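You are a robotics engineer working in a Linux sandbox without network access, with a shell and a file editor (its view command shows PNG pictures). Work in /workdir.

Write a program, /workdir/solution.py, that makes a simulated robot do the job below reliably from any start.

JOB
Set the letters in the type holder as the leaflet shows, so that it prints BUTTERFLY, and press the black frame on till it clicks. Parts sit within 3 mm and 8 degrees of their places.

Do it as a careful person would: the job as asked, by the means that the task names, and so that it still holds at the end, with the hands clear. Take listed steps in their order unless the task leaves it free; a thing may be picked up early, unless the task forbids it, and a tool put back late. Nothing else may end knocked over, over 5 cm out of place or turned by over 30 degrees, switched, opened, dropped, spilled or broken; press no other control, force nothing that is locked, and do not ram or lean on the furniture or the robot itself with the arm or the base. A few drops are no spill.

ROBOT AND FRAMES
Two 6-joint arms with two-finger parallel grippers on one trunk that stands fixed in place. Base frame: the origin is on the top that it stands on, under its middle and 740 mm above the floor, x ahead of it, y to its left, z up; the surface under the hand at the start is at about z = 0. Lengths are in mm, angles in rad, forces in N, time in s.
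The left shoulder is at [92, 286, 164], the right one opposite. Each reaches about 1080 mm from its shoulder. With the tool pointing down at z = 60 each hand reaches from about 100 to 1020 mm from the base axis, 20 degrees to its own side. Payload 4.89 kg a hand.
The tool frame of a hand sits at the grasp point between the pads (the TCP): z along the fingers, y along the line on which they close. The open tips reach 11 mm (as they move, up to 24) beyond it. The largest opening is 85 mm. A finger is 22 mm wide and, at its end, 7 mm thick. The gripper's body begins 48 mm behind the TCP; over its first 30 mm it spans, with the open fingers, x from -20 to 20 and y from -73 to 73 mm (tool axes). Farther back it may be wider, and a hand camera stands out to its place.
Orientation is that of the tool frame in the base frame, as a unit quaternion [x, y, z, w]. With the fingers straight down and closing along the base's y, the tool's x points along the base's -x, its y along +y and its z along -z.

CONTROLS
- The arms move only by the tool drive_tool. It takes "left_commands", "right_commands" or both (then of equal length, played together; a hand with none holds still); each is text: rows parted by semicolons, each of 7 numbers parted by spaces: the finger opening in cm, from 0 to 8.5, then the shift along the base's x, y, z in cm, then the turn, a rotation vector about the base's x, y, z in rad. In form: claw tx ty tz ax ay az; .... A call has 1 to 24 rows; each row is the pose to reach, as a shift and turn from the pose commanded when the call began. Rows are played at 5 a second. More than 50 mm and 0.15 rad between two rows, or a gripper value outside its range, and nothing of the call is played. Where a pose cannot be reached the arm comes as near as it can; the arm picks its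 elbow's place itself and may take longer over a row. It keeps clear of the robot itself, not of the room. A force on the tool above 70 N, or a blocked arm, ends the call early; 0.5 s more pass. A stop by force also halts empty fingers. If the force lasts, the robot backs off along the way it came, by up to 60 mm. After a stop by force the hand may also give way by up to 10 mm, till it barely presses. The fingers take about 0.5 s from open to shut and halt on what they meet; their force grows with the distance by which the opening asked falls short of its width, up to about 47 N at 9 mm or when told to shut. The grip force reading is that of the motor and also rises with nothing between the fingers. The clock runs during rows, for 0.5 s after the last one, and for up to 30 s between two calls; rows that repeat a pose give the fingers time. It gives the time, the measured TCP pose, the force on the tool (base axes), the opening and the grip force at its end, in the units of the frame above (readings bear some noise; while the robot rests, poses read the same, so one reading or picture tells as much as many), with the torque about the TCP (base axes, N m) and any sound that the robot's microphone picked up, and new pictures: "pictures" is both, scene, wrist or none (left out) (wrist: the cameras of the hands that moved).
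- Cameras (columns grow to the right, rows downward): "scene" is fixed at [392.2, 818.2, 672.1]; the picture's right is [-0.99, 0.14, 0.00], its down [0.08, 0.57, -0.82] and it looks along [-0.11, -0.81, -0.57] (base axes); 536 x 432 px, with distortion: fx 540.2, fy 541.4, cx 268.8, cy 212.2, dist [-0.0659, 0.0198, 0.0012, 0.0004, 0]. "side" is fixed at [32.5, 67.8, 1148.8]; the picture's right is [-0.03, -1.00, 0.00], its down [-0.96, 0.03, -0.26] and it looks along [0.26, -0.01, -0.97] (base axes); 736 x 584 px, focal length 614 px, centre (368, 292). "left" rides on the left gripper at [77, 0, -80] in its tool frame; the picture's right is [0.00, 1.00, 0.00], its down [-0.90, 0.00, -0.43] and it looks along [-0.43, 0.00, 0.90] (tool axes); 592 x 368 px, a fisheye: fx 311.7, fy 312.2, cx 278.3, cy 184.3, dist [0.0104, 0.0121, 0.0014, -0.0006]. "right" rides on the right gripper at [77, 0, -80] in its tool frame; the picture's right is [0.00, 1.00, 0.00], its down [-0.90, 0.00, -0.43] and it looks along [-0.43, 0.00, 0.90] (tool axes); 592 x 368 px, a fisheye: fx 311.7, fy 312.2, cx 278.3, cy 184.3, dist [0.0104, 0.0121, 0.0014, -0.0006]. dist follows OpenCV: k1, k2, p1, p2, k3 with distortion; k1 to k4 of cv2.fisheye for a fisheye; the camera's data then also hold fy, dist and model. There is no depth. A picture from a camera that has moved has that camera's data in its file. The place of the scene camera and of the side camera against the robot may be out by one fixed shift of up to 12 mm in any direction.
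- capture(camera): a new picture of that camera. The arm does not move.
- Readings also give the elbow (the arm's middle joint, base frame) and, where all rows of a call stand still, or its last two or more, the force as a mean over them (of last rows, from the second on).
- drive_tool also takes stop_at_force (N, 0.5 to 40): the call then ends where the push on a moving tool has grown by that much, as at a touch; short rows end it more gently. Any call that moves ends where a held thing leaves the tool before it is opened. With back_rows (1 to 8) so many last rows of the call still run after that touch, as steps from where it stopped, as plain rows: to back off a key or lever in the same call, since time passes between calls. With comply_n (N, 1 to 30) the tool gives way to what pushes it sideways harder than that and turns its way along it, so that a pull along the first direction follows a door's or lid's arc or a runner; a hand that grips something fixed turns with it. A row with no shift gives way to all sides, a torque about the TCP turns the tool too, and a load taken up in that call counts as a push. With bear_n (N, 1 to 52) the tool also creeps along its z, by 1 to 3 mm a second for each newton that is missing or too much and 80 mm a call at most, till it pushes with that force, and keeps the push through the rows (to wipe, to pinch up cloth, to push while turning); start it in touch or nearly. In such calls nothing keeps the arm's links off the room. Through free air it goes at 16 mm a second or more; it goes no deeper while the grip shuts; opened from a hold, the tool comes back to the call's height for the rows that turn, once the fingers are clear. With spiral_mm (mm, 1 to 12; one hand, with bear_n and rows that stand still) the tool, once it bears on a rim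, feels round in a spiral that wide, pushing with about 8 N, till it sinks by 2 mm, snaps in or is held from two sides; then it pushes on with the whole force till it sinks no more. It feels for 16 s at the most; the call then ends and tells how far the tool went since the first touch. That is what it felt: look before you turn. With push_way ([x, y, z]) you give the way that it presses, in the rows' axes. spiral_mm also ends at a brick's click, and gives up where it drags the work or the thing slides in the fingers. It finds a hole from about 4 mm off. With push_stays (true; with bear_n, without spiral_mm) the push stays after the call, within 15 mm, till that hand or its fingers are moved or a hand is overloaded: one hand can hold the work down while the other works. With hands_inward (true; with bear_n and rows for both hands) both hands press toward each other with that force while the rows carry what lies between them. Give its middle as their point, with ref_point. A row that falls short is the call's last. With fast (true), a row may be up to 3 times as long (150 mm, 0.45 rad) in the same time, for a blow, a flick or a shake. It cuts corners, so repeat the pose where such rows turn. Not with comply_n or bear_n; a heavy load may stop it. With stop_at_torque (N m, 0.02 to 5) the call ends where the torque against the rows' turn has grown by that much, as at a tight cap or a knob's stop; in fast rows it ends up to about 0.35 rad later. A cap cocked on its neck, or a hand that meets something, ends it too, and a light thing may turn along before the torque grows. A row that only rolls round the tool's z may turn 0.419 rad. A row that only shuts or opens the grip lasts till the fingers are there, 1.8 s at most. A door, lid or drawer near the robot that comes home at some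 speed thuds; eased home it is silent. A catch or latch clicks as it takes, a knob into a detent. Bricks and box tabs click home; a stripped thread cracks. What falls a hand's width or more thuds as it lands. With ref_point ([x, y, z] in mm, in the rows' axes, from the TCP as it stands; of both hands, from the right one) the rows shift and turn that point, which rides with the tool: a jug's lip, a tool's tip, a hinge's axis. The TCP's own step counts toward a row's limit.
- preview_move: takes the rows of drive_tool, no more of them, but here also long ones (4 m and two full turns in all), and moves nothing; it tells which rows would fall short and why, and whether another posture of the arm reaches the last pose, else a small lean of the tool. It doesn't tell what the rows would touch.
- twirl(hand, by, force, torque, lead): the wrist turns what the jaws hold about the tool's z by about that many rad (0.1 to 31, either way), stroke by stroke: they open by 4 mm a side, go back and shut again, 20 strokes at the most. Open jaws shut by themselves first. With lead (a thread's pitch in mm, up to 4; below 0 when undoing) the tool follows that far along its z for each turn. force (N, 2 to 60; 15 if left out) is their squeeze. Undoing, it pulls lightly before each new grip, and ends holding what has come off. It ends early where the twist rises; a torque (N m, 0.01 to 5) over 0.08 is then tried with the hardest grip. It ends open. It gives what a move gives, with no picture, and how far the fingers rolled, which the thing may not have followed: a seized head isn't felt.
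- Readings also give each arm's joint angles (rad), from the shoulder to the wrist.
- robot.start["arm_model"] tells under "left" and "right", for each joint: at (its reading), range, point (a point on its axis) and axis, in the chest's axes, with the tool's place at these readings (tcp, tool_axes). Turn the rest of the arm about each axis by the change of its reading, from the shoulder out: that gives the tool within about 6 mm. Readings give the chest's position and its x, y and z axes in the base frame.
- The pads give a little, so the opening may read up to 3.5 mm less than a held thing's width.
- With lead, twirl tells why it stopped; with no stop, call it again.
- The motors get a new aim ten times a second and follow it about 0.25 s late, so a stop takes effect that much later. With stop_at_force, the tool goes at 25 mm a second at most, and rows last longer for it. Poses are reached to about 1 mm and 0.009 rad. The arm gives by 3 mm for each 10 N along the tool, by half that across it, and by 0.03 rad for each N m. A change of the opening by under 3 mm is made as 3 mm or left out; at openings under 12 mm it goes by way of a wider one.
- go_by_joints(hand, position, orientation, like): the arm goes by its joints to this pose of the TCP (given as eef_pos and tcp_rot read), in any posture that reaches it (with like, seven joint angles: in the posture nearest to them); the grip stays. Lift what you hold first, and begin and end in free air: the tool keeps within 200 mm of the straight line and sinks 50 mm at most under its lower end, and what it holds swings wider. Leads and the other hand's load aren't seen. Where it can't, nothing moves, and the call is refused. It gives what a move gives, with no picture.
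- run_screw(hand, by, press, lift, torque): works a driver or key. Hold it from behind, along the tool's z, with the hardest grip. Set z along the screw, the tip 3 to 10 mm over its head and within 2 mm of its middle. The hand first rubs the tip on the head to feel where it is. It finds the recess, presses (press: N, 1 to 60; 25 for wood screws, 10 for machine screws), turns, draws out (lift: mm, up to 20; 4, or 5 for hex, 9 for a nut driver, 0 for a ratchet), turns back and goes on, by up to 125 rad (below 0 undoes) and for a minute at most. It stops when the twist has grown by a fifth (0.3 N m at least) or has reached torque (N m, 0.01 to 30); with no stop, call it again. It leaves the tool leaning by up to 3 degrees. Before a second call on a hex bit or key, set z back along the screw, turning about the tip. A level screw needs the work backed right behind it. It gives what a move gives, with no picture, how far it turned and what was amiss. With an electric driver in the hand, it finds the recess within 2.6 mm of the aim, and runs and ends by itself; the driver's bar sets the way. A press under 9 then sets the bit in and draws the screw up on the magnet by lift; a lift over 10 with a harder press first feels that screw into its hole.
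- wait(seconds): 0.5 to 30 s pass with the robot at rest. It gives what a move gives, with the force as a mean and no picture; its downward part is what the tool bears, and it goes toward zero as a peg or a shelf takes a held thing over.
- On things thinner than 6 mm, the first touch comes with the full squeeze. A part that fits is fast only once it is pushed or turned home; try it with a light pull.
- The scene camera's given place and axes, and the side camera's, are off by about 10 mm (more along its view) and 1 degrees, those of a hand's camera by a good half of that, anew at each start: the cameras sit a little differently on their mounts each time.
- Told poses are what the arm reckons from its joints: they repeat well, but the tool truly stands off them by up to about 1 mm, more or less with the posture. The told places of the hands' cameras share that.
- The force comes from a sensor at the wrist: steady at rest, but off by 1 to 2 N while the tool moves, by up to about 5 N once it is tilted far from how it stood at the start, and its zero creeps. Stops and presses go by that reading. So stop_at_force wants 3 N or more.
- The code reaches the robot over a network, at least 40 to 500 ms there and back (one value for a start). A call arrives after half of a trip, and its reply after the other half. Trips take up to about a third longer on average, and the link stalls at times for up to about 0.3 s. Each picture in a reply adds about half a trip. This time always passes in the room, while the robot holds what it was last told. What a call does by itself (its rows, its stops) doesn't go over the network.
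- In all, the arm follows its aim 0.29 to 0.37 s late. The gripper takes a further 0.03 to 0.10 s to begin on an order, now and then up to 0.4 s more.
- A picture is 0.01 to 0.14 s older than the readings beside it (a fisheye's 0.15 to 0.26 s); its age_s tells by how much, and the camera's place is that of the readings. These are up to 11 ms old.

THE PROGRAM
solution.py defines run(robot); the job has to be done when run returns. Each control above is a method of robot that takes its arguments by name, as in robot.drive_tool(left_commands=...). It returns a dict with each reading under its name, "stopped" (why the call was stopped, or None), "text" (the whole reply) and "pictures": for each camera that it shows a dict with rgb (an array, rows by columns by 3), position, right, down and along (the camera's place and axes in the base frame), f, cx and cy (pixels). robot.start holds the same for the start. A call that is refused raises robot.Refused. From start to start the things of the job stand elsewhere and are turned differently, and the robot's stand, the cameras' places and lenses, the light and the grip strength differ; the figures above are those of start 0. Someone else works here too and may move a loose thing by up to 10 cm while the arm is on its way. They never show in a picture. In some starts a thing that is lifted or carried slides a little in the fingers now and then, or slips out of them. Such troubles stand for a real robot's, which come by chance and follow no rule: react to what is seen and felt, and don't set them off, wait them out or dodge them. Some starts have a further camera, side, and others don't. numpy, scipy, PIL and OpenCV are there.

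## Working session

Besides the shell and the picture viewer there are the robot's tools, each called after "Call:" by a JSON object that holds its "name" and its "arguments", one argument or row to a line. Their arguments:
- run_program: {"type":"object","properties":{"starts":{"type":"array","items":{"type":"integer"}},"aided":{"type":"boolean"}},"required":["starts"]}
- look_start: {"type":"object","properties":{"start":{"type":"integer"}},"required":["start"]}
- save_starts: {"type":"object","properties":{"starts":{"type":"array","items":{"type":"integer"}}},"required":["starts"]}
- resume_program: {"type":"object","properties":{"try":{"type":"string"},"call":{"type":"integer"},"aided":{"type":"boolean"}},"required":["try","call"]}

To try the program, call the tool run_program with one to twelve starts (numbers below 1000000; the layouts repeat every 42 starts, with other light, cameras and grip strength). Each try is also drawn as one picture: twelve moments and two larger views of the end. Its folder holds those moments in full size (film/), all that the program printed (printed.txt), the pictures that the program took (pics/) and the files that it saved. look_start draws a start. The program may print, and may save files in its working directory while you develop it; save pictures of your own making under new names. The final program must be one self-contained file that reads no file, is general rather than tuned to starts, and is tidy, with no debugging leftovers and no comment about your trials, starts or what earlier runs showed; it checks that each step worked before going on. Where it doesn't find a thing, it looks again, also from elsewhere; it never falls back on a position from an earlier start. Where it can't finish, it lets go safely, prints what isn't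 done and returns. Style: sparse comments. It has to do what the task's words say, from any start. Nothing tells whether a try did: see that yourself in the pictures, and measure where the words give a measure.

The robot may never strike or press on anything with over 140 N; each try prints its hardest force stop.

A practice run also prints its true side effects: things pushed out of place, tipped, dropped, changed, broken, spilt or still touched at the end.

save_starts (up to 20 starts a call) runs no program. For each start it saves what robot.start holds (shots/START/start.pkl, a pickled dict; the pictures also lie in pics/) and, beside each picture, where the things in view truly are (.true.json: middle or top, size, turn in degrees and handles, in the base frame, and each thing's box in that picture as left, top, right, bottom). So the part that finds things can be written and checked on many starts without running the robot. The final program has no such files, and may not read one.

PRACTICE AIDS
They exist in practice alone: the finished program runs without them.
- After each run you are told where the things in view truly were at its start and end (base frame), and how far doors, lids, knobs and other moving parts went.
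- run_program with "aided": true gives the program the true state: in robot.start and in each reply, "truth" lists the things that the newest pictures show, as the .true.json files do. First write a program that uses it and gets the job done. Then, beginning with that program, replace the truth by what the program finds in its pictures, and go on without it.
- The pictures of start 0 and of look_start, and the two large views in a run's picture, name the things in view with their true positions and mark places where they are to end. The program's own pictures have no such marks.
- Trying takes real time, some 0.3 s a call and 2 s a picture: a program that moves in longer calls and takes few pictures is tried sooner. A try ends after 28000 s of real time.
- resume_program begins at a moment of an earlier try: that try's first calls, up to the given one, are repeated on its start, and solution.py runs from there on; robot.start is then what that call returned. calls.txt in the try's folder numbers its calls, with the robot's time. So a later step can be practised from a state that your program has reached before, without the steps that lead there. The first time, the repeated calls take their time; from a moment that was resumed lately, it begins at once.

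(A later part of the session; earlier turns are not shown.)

Call:
{"name": "run_program", "arguments": {
  "starts": [505,511,513,519,524,531]
}}

```text
start 505: the program ran to its end; ended at 542 s after 197 calls; force stops 0; side effects: none; picture: runs/045_start505/film.png
truly, at the start (base frame, mm): letter b stamp middle [308.0, 444.0, 19.0], turned 18.0 degrees; letter u stamp middle [93.0, -207.0, 15.0], turned -178.0 degrees; letter t stamp middle [84.0, 221.0, 15.0], turned 93.0 degrees; letter t stamp middle [270.0, -115.0, 23.0], turned -27.0 degrees; letter e stamp middle [363.0, 277.0, 23.0], turned 74.0 degrees; letter r stamp middle [199.0, 206.0, 23.0], turned -57.0 degrees; letter f stamp middle [143.0, -82.0, 11.0], turned 65.0 degrees; letter l stamp middle [206.0, 301.0, 23.0], turned 47.0 degrees; letter y stamp middle [331.0, 323.0, 23.0], turned 52.0 degrees; clamp frame middle [392.0, -220.0, 21.0], turned -92.0 degrees; stamp leaflet middle [568.0, 95.0, 133.0], turned -89.0 degrees; floral fabric middle [337.0, 580.0, 24.0], its own corners [[270.0, 670.0, 5.0], [211.0, 574.0, 0.0], [350.0, 491.0, 26.0], [460.0, 493.0, 1.0]], 23% lying open; letter a stamp middle [307.0, 378.0, 23.0], turned -90.0 degrees; type holder middle [267.0, 53.0, 16.0], turned -90.0 degrees; letter board middle [307.0, 308.0, 4.0], turned -90.0 degrees; letter p stamp middle [307.0, 238.0, 23.0], turned -83.0 degrees
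truly, at the end (base frame, mm): letter b stamp middle [267.0, -16.0, 37.0], turned -90.0 degrees; letter u stamp middle [267.0, 1.0, 37.0], turned -90.0 degrees; letter t stamp middle [267.0, 36.0, 37.0], turned -90.0 degrees; letter t stamp middle [267.0, 18.0, 37.0], turned -90.0 degrees; letter e stamp middle [267.0, 53.0, 37.0], turned -90.0 degrees; letter r stamp middle [267.0, 70.0, 37.0], turned -91.0 degrees; letter f stamp middle [267.0, 87.0, 37.0], turned -90.0 degrees; letter l stamp middle [267.0, 104.0, 37.0], turned -91.0 degrees; letter y stamp middle [267.0, 122.0, 37.0], turned -90.0 degrees; clamp frame middle [267.0, 53.0, 36.0], turned -90.0 degrees; type holder middle [267.0, 53.0, 16.0], turned -90.0 degrees; letter p stamp middle [307.0, 238.0, 23.0], turned -83.0 degrees; letter v stamp middle [300.0, -156.0, 23.0], turned -87.0 degrees; stamp leaflet middle [568.0, 95.0, 133.0], turned -89.0 degrees; letter board middle [307.0, 308.0, 4.0], turned -90.0 degrees; type board middle [312.0, -216.0, 9.0], turned -92.0 degrees
BUTTERFLY is set, and the frame has clicked on.

start 511: the program ran to its end; ended at 750 s after 277 calls; force stops 0; side effects: none; picture: runs/045_start511/film.png
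truly, at the start (base frame, mm): letter b stamp middle [228.0, 353.0, 23.0], turned -116.0 degrees; letter u stamp middle [56.0, -225.0, 15.0], turned 80.0 degrees; letter t stamp middle [182.0, 265.0, 23.0], turned -159.0 degrees; letter t stamp middle [369.0, -133.0, 23.0], turned -12.0 degrees; letter e stamp middle [347.0, 214.0, 23.0], turned 109.0 degrees; letter r stamp middle [94.0, 283.0, 11.0], turned -96.0 degrees; letter f stamp middle [79.0, -113.0, 15.0], turned 140.0 degrees; letter l stamp middle [174.0, 334.0, 23.0], turned 101.0 degrees; letter y stamp middle [437.0, 297.0, 11.0], turned 92.0 degrees; clamp frame middle [323.0, -228.0, 21.0], turned -89.0 degrees; stamp leaflet middle [522.0, 8.0, 133.0], turned -89.0 degrees; floral fabric middle [287.0, 580.0, 24.0], its own corners [[220.0, 670.0, 5.0], [161.0, 574.0, 0.0], [300.0, 491.0, 26.0], [410.0, 493.0, 1.0]], 23% lying open; letter p stamp middle [270.0, 222.0, 23.0], turned -81.0 degrees; type holder middle [217.0, 53.0, 16.0], turned -90.0 degrees; journal leaflet middle [489.0, 989.0, 93.0], turned -90.0 degrees; letter board middle [269.0, 292.0, 4.0], turned -88.0 degrees
truly, at the end (base frame, mm): letter b stamp middle [216.0, -14.0, 37.0], turned -90.0 degrees; letter u stamp middle [216.0, 4.0, 37.0], turned -90.0 degrees; letter t stamp middle [216.0, 21.0, 37.0], turned -90.0 degrees; letter t stamp middle [216.0, 38.0, 37.0], turned -90.0 degrees; letter e stamp middle [216.0, 55.0, 37.0], turned -90.0 degrees; letter r stamp middle [216.0, 73.0, 37.0], turned -90.0 degrees; letter f stamp middle [217.0, 90.0, 37.0], turned -90.0 degrees; letter l stamp middle [216.0, 107.0, 37.0], turned -90.0 degrees; letter y stamp middle [217.0, 124.0, 37.0], turned -90.0 degrees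; clamp frame middle [216.0, 55.0, 36.0], turned -90.0 degrees; type holder middle [216.0, 55.0, 16.0], turned -90.0 degrees; letter p stamp middle [270.0, 222.0, 23.0], turned -81.0 degrees; letter v stamp middle [227.0, -170.0, 23.0], turned -84.0 degrees; letter board middle [269.0, 292.0, 4.0], turned -88.0 degrees; stamp leaflet middle [522.0, 8.0, 133.0], turned -89.0 degrees; type board middle [243.0, -230.0, 9.0], turned -89.0 degrees
BUTTERFLY is set, and the frame has clicked on.

start 513: the program ran to its end; ended at 650 s after 229 calls; force stops 0; side effects: none; picture: runs/045_start513/film.png
truly, at the start (base frame, mm): letter b stamp middle [298.0, 233.0, 23.0], turned 44.0 degrees; letter u stamp middle [269.0, -463.0, 23.0], turned 21.0 degrees; letter t stamp middle [282.0, 276.0, 23.0], turned -21.0 degrees; letter t stamp middle [507.0, -416.0, 7.0], turned 4.0 degrees; letter e stamp middle [481.0, 252.0, 23.0], turned -155.0 degrees; letter r stamp middle [162.0, 64.0, 15.0], turned 172.0 degrees; letter f stamp middle [161.0, -304.0, 15.0], turned 70.0 degrees; letter l stamp middle [208.0, 92.0, 7.0], turned -42.0 degrees; letter y stamp middle [501.0, 104.0, 15.0], turned -34.0 degrees; clamp frame middle [435.0, -373.0, 21.0], turned -92.0 degrees; stamp leaflet middle [627.0, -88.0, 133.0], turned -90.0 degrees; floral fabric middle [387.0, 430.0, 24.0], its own corners [[320.0, 520.0, 5.0], [261.0, 424.0, 0.0], [400.0, 341.0, 26.0], [510.0, 343.0, 1.0]], 23% lying open; letter a stamp middle [353.0, 246.0, 23.0], turned -90.0 degrees; letter board middle [354.0, 176.0, 4.0], turned -90.0 degrees; type holder middle [317.0, -97.0, 16.0], turned -90.0 degrees; letter p stamp middle [354.0, 106.0, 23.0], turned -83.0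 degrees
truly, at the end (base frame, mm): letter b stamp middle [316.0, -164.0, 37.0], turned -89.0 degrees; letter u stamp middle [315.0, -148.0, 37.0], turned -89.0 degrees; letter t stamp middle [315.0, -131.0, 37.0], turned -89.0 degrees; letter t stamp middle [315.0, -113.0, 37.0], turned -89.0 degrees; letter e stamp middle [314.0, -96.0, 37.0], turned -89.0 degrees; letter r stamp middle [314.0, -79.0, 37.0], turned -90.0 degrees; letter f stamp middle [314.0, -62.0, 37.0], turned -89.0 degrees; letter l stamp middle [314.0, -44.0, 37.0], turned -90.0 degrees; letter y stamp middle [314.0, -27.0, 37.0], turned -90.0 degrees; clamp frame middle [315.0, -96.0, 36.0], turned -89.0 degrees; type holder middle [315.0, -96.0, 16.0], turned -89.0 degrees; letter p stamp middle [354.0, 106.0, 23.0], turned -83.0 degrees; letter v stamp middle [342.0, -311.0, 23.0], turned -87.0 degrees; stamp leaflet middle [627.0, -88.0, 133.0], turned -90.0 degrees; letter board middle [354.0, 176.0, 4.0], turned -90.0 degrees; type board middle [355.0, -371.0, 9.0], turned -92.0 degrees
BUTTERFLY is set, and the frame has clicked on.

start 519: the program ran to its end; ended at 508 s after 174 calls; force stops 0; side effects: none; picture: runs/045_start519/film.png
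truly, at the start (base frame, mm): letter b stamp middle [317.0, 253.0, 23.0], turned -22.0 degrees; letter u stamp middle [282.0, -389.0, 23.0], turned -102.0 degrees; letter t stamp middle [292.0, 318.0, 23.0], turned -15.0 degrees; letter t stamp middle [349.0, -335.0, 23.0], turned 73.0 degrees; letter e stamp middle [393.0, 98.0, 23.0], turned 36.0 degrees; letter r stamp middle [279.0, 89.0, 23.0], turned -151.0 degrees; letter f stamp middle [255.0, -176.0, 23.0], turned 81.0 degrees; letter l stamp middle [242.0, 169.0, 23.0], turned -29.0 degrees; letter y stamp middle [351.0, 187.0, 23.0], turned 93.0 degrees; clamp frame middle [441.0, -295.0, 21.0], turned -94.0 degrees; stamp leaflet middle [633.0, 49.0, 133.0], turned -90.0 degrees; floral fabric middle [387.0, 480.0, 24.0], its own corners [[320.0, 570.0, 5.0], [261.0, 474.0, 0.0], [400.0, 391.0, 26.0], [510.0, 393.0, 1.0]], 23% lying open; type holder middle [317.0, -47.0, 16.0], turned -90.0 degrees; letter p stamp middle [356.0, 129.0, 23.0], turned -87.0 degrees; letter v stamp middle [350.0, -228.0, 23.0], turned -89.0 degrees; letter a stamp middle [367.0, 269.0, 23.0], turned -94.0 degrees
truly, at the end (base frame, mm): letter b stamp middle [317.0, -116.0, 37.0], turned -90.0 degrees; letter u stamp middle [316.0, -99.0, 37.0], turned -90.0 degrees; letter t stamp middle [316.0, -65.0, 37.0], turned -90.0 degrees; letter t stamp middle [316.0, -81.0, 37.0], turned -90.0 degrees; letter e stamp middle [317.0, -47.0, 37.0], turned -90.0 degrees; letter r stamp middle [317.0, -30.0, 37.0], turned -90.0 degrees; letter f stamp middle [317.0, -13.0, 37.0], turned -90.0 degrees; letter l stamp middle [317.0, 4.0, 37.0], turned -91.0 degrees; letter y stamp middle [317.0, 22.0, 37.0], turned -90.0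 degrees; clamp frame middle [317.0, -47.0, 36.0], turned -90.0 degrees; type holder middle [317.0, -47.0, 16.0], turned -90.0 degrees; letter p stamp middle [356.0, 129.0, 23.0], turned -87.0 degrees; letter v stamp middle [350.0, -228.0, 23.0], turned -89.0 degrees; type board middle [361.0, -289.0, 9.0], turned -94.0 degrees; letter board middle [362.0, 199.0, 4.0], turned -94.0 degrees; stamp leaflet middle [633.0, 49.0, 133.0], turned -90.0 degrees
BUTTERFLY is set, and the frame has clicked on.

start 524: the program ran to its end; ended at 571 s after 226 calls; force stops 0; side effects: none; picture: runs/045_start524/film.png
truly, at the start (base frame, mm): letter b stamp middle [395.0, 219.0, 23.0], turned -122.0 degrees; letter u stamp middle [254.0, -455.0, 23.0], turned 66.0 degrees; letter t stamp middle [268.0, 131.0, 23.0], turned -164.0 degrees; letter t stamp middle [375.0, -223.0, 15.0], turned 158.0 degrees; letter e stamp middle [309.0, 138.0, 23.0], turned -112.0 degrees; letter r stamp middle [145.0, 39.0, 15.0], turned 104.0 degrees; letter f stamp middle [193.0, -296.0, 15.0], turned 171.0 degrees; letter l stamp middle [237.0, 201.0, 23.0], turned -6.0 degrees; letter y stamp middle [446.0, 53.0, 23.0], turned -125.0 degrees; clamp frame middle [460.0, -357.0, 21.0], turned -90.0 degrees; stamp leaflet middle [627.0, -97.0, 133.0], turned -90.0 degrees; letter v stamp middle [365.0, -297.0, 23.0], turned -85.0 degrees; letter a stamp middle [353.0, 226.0, 23.0], turned -95.0 degrees; type board middle [380.0, -357.0, 9.0], turned -90.0 degrees; type holder middle [317.0, -97.0, 16.0], turned -90.0 degrees; floral fabric middle [387.0, 430.0, 24.0], its own corners [[320.0, 520.0, 5.0], [261.0, 424.0, 0.0], [400.0, 341.0, 26.0], [510.0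, 343.0, 1.0]], 23% lying open
truly, at the end (base frame, mm): letter b stamp middle [318.0, -166.0, 37.0], turned -90.0 degrees; letter u stamp middle [317.0, -149.0, 37.0], turned -90.0 degrees; letter t stamp middle [318.0, -132.0, 37.0], turned -90.0 degrees; letter t stamp middle [318.0, -115.0, 37.0], turned -90.0 degrees; letter e stamp middle [318.0, -97.0, 37.0], turned -90.0 degrees; letter r stamp middle [318.0, -80.0, 37.0], turned -90.0 degrees; letter f stamp middle [318.0, -63.0, 37.0], turned -90.0 degrees; letter l stamp middle [318.0, -46.0, 37.0], turned -90.0 degrees; letter y stamp middle [318.0, -29.0, 37.0], turned -90.0 degrees; clamp frame middle [318.0, -98.0, 36.0], turned -90.0 degrees; letter v stamp middle [365.0, -297.0, 23.0], turned -85.0 degrees; type board middle [380.0, -357.0, 9.0], turned -90.0 degrees; type holder middle [318.0, -98.0, 16.0], turned -90.0 degrees; stamp leaflet middle [627.0, -97.0, 133.0], turned -90.0 degrees
The stamp has slipped out of the fingers.
BUTTERFLY is set, and the frame has clicked on.

start 531: the program ran to its end; ended at 568 s after 217 calls; force stops 0; side effects: none; picture: runs/045_start531/film.png
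truly, at the start (base frame, mm): letter b stamp middle [383.0, 291.0, 15.0], turned 2.0 degrees; letter u stamp middle [215.0, -335.0, 23.0], turned -25.0 degrees; letter t stamp middle [89.0, 121.0, 15.0], turned -169.0 degrees; letter t stamp middle [327.0, -199.0, 7.0], turned 45.0 degrees; letter e stamp middle [478.0, 139.0, 23.0], turned -21.0 degrees; letter r stamp middle [234.0, 178.0, 23.0], turned -29.0 degrees; letter f stamp middle [233.0, -301.0, 23.0], turned 64.0 degrees; letter l stamp middle [214.0, 139.0, 15.0], turned -169.0 degrees; letter y stamp middle [375.0, 52.0, 23.0], turned -109.0 degrees; clamp frame middle [403.0, -377.0, 21.0], turned -101.0 degrees; floral fabric middle [387.0, 430.0, 24.0], its own corners [[320.0, 520.0, 5.0], [261.0, 424.0, 0.0], [400.0, 341.0, 26.0], [510.0, 343.0, 1.0]], 23% lying open; letter a stamp middle [357.0, 228.0, 23.0], turned -90.0 degrees; stamp leaflet middle [622.0, -31.0, 133.0], turned -89.0 degrees; letter board middle [357.0, 158.0, 4.0], turned -90.0 degrees; letter p stamp middle [357.0, 88.0, 23.0], turned -83.0 degrees; letter v stamp middle [322.0, -299.0, 23.0], turned -96.0 degrees
truly, at the end (base frame, mm): letter b stamp middle [316.0, -165.0, 37.0], turned -90.0 degrees; letter u stamp middle [316.0, -148.0, 37.0], turned -90.0 degrees; letter t stamp middle [316.0, -131.0, 37.0], turned -90.0 degrees; letter t stamp middle [317.0, -114.0, 37.0], turned -91.0 degrees; letter e stamp middle [317.0, -96.0, 37.0], turned -90.0 degrees; letter r stamp middle [317.0, -79.0, 37.0], turned -89.0 degrees; letter f stamp middle [316.0, -62.0, 37.0], turned -89.0 degrees; letter l stamp middle [316.0, -45.0, 37.0], turned -90.0 degrees; letter y stamp middle [316.0, -28.0, 37.0], turned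 -90.0 degrees; clamp frame middle [317.0, -96.0, 36.0], turned -90.0 degrees; type holder middle [317.0, -96.0, 16.0], turned -90.0 degrees; letter p stamp middle [357.0, 88.0, 23.0], turned -83.0 degrees; letter v stamp middle [322.0, -299.0, 23.0], turned -96.0 degrees; stamp leaflet middle [622.0, -31.0, 133.0], turned -89.0 degrees; letter board middle [357.0, 158.0, 4.0], turned -90.0 degrees; type board middle [325.0, -361.0, 9.0], turned -101.0 degrees
BUTTERFLY is set, and the frame has clicked on.
```

View /workdir/runs/044_start433/film.png

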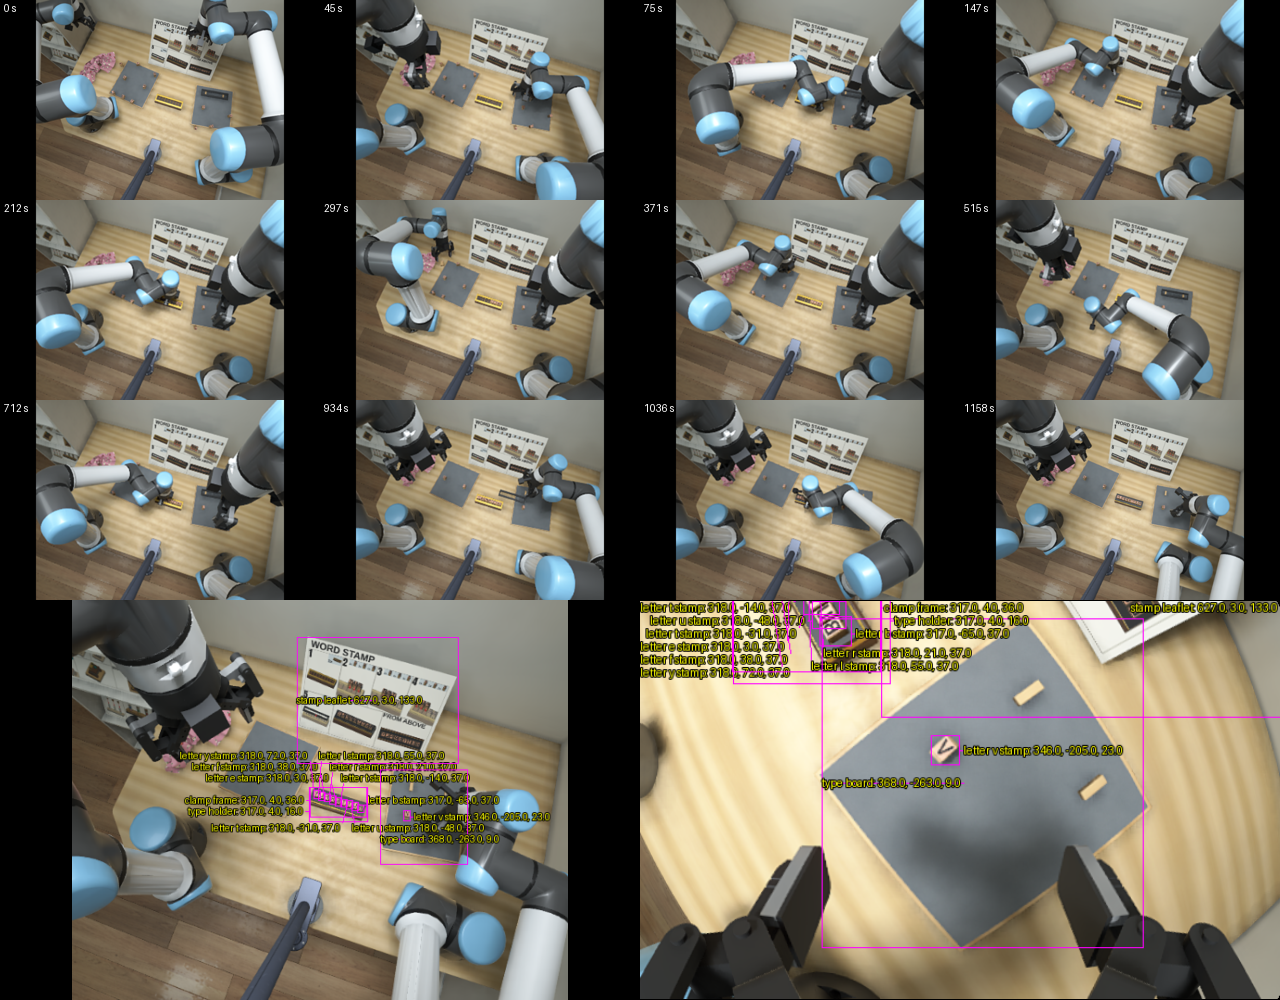

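```bash
cd /workdir && md5sum solution.py runs/04[45]_*/solution.py | cut -d' ' -f1 | uniq -c && grep -n "^import\|^from" solution.py && for d in runs/04[45]_*; do echo "$(basename $d) slips=$(grep -c slipped $d/printed.txt) $(tail -1 $d/printed.txt)"; done
```

```text
     13 c018cee7bef5b8439e94fb857909a570
6:import functools
7:import heapq
8:import itertools
10:import cv2
11:import numpy as np
12:from numpy.linalg import inv, norm
13:from scipy.optimize import least_squares
14:from scipy.spatial.transform import Rotation
044_start271 slips=1 BUTTERFLY is set, and the frame has clicked on.
044_start420 slips=0 BUTTERFLY is set, and the frame has clicked on.
044_start424 slips=0 BUTTERFLY is set, and the frame has clicked on.
044_start426 slips=0 BUTTERFLY is set, and the frame has clicked on.
044_start428 slips=0 BUTTERFLY is set, and the frame has clicked on.
044_start433 slips=4 BUTTERFLY is set, and the frame has clicked on.
045_start505 slips=0 BUTTERFLY is set, and the frame has clicked on.
045_start511 slips=0 BUTTERFLY is set, and the frame has clicked on.
045_start513 slips=0 BUTTERFLY is set, and the frame has clicked on.
045_start519 slips=0 BUTTERFLY is set, and the frame has clicked on.
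045_start524 slips=1 BUTTERFLY is set, and the frame has clicked on.
045_start531 slips=0 BUTTERFLY is set, and the frame has clicked on.
```

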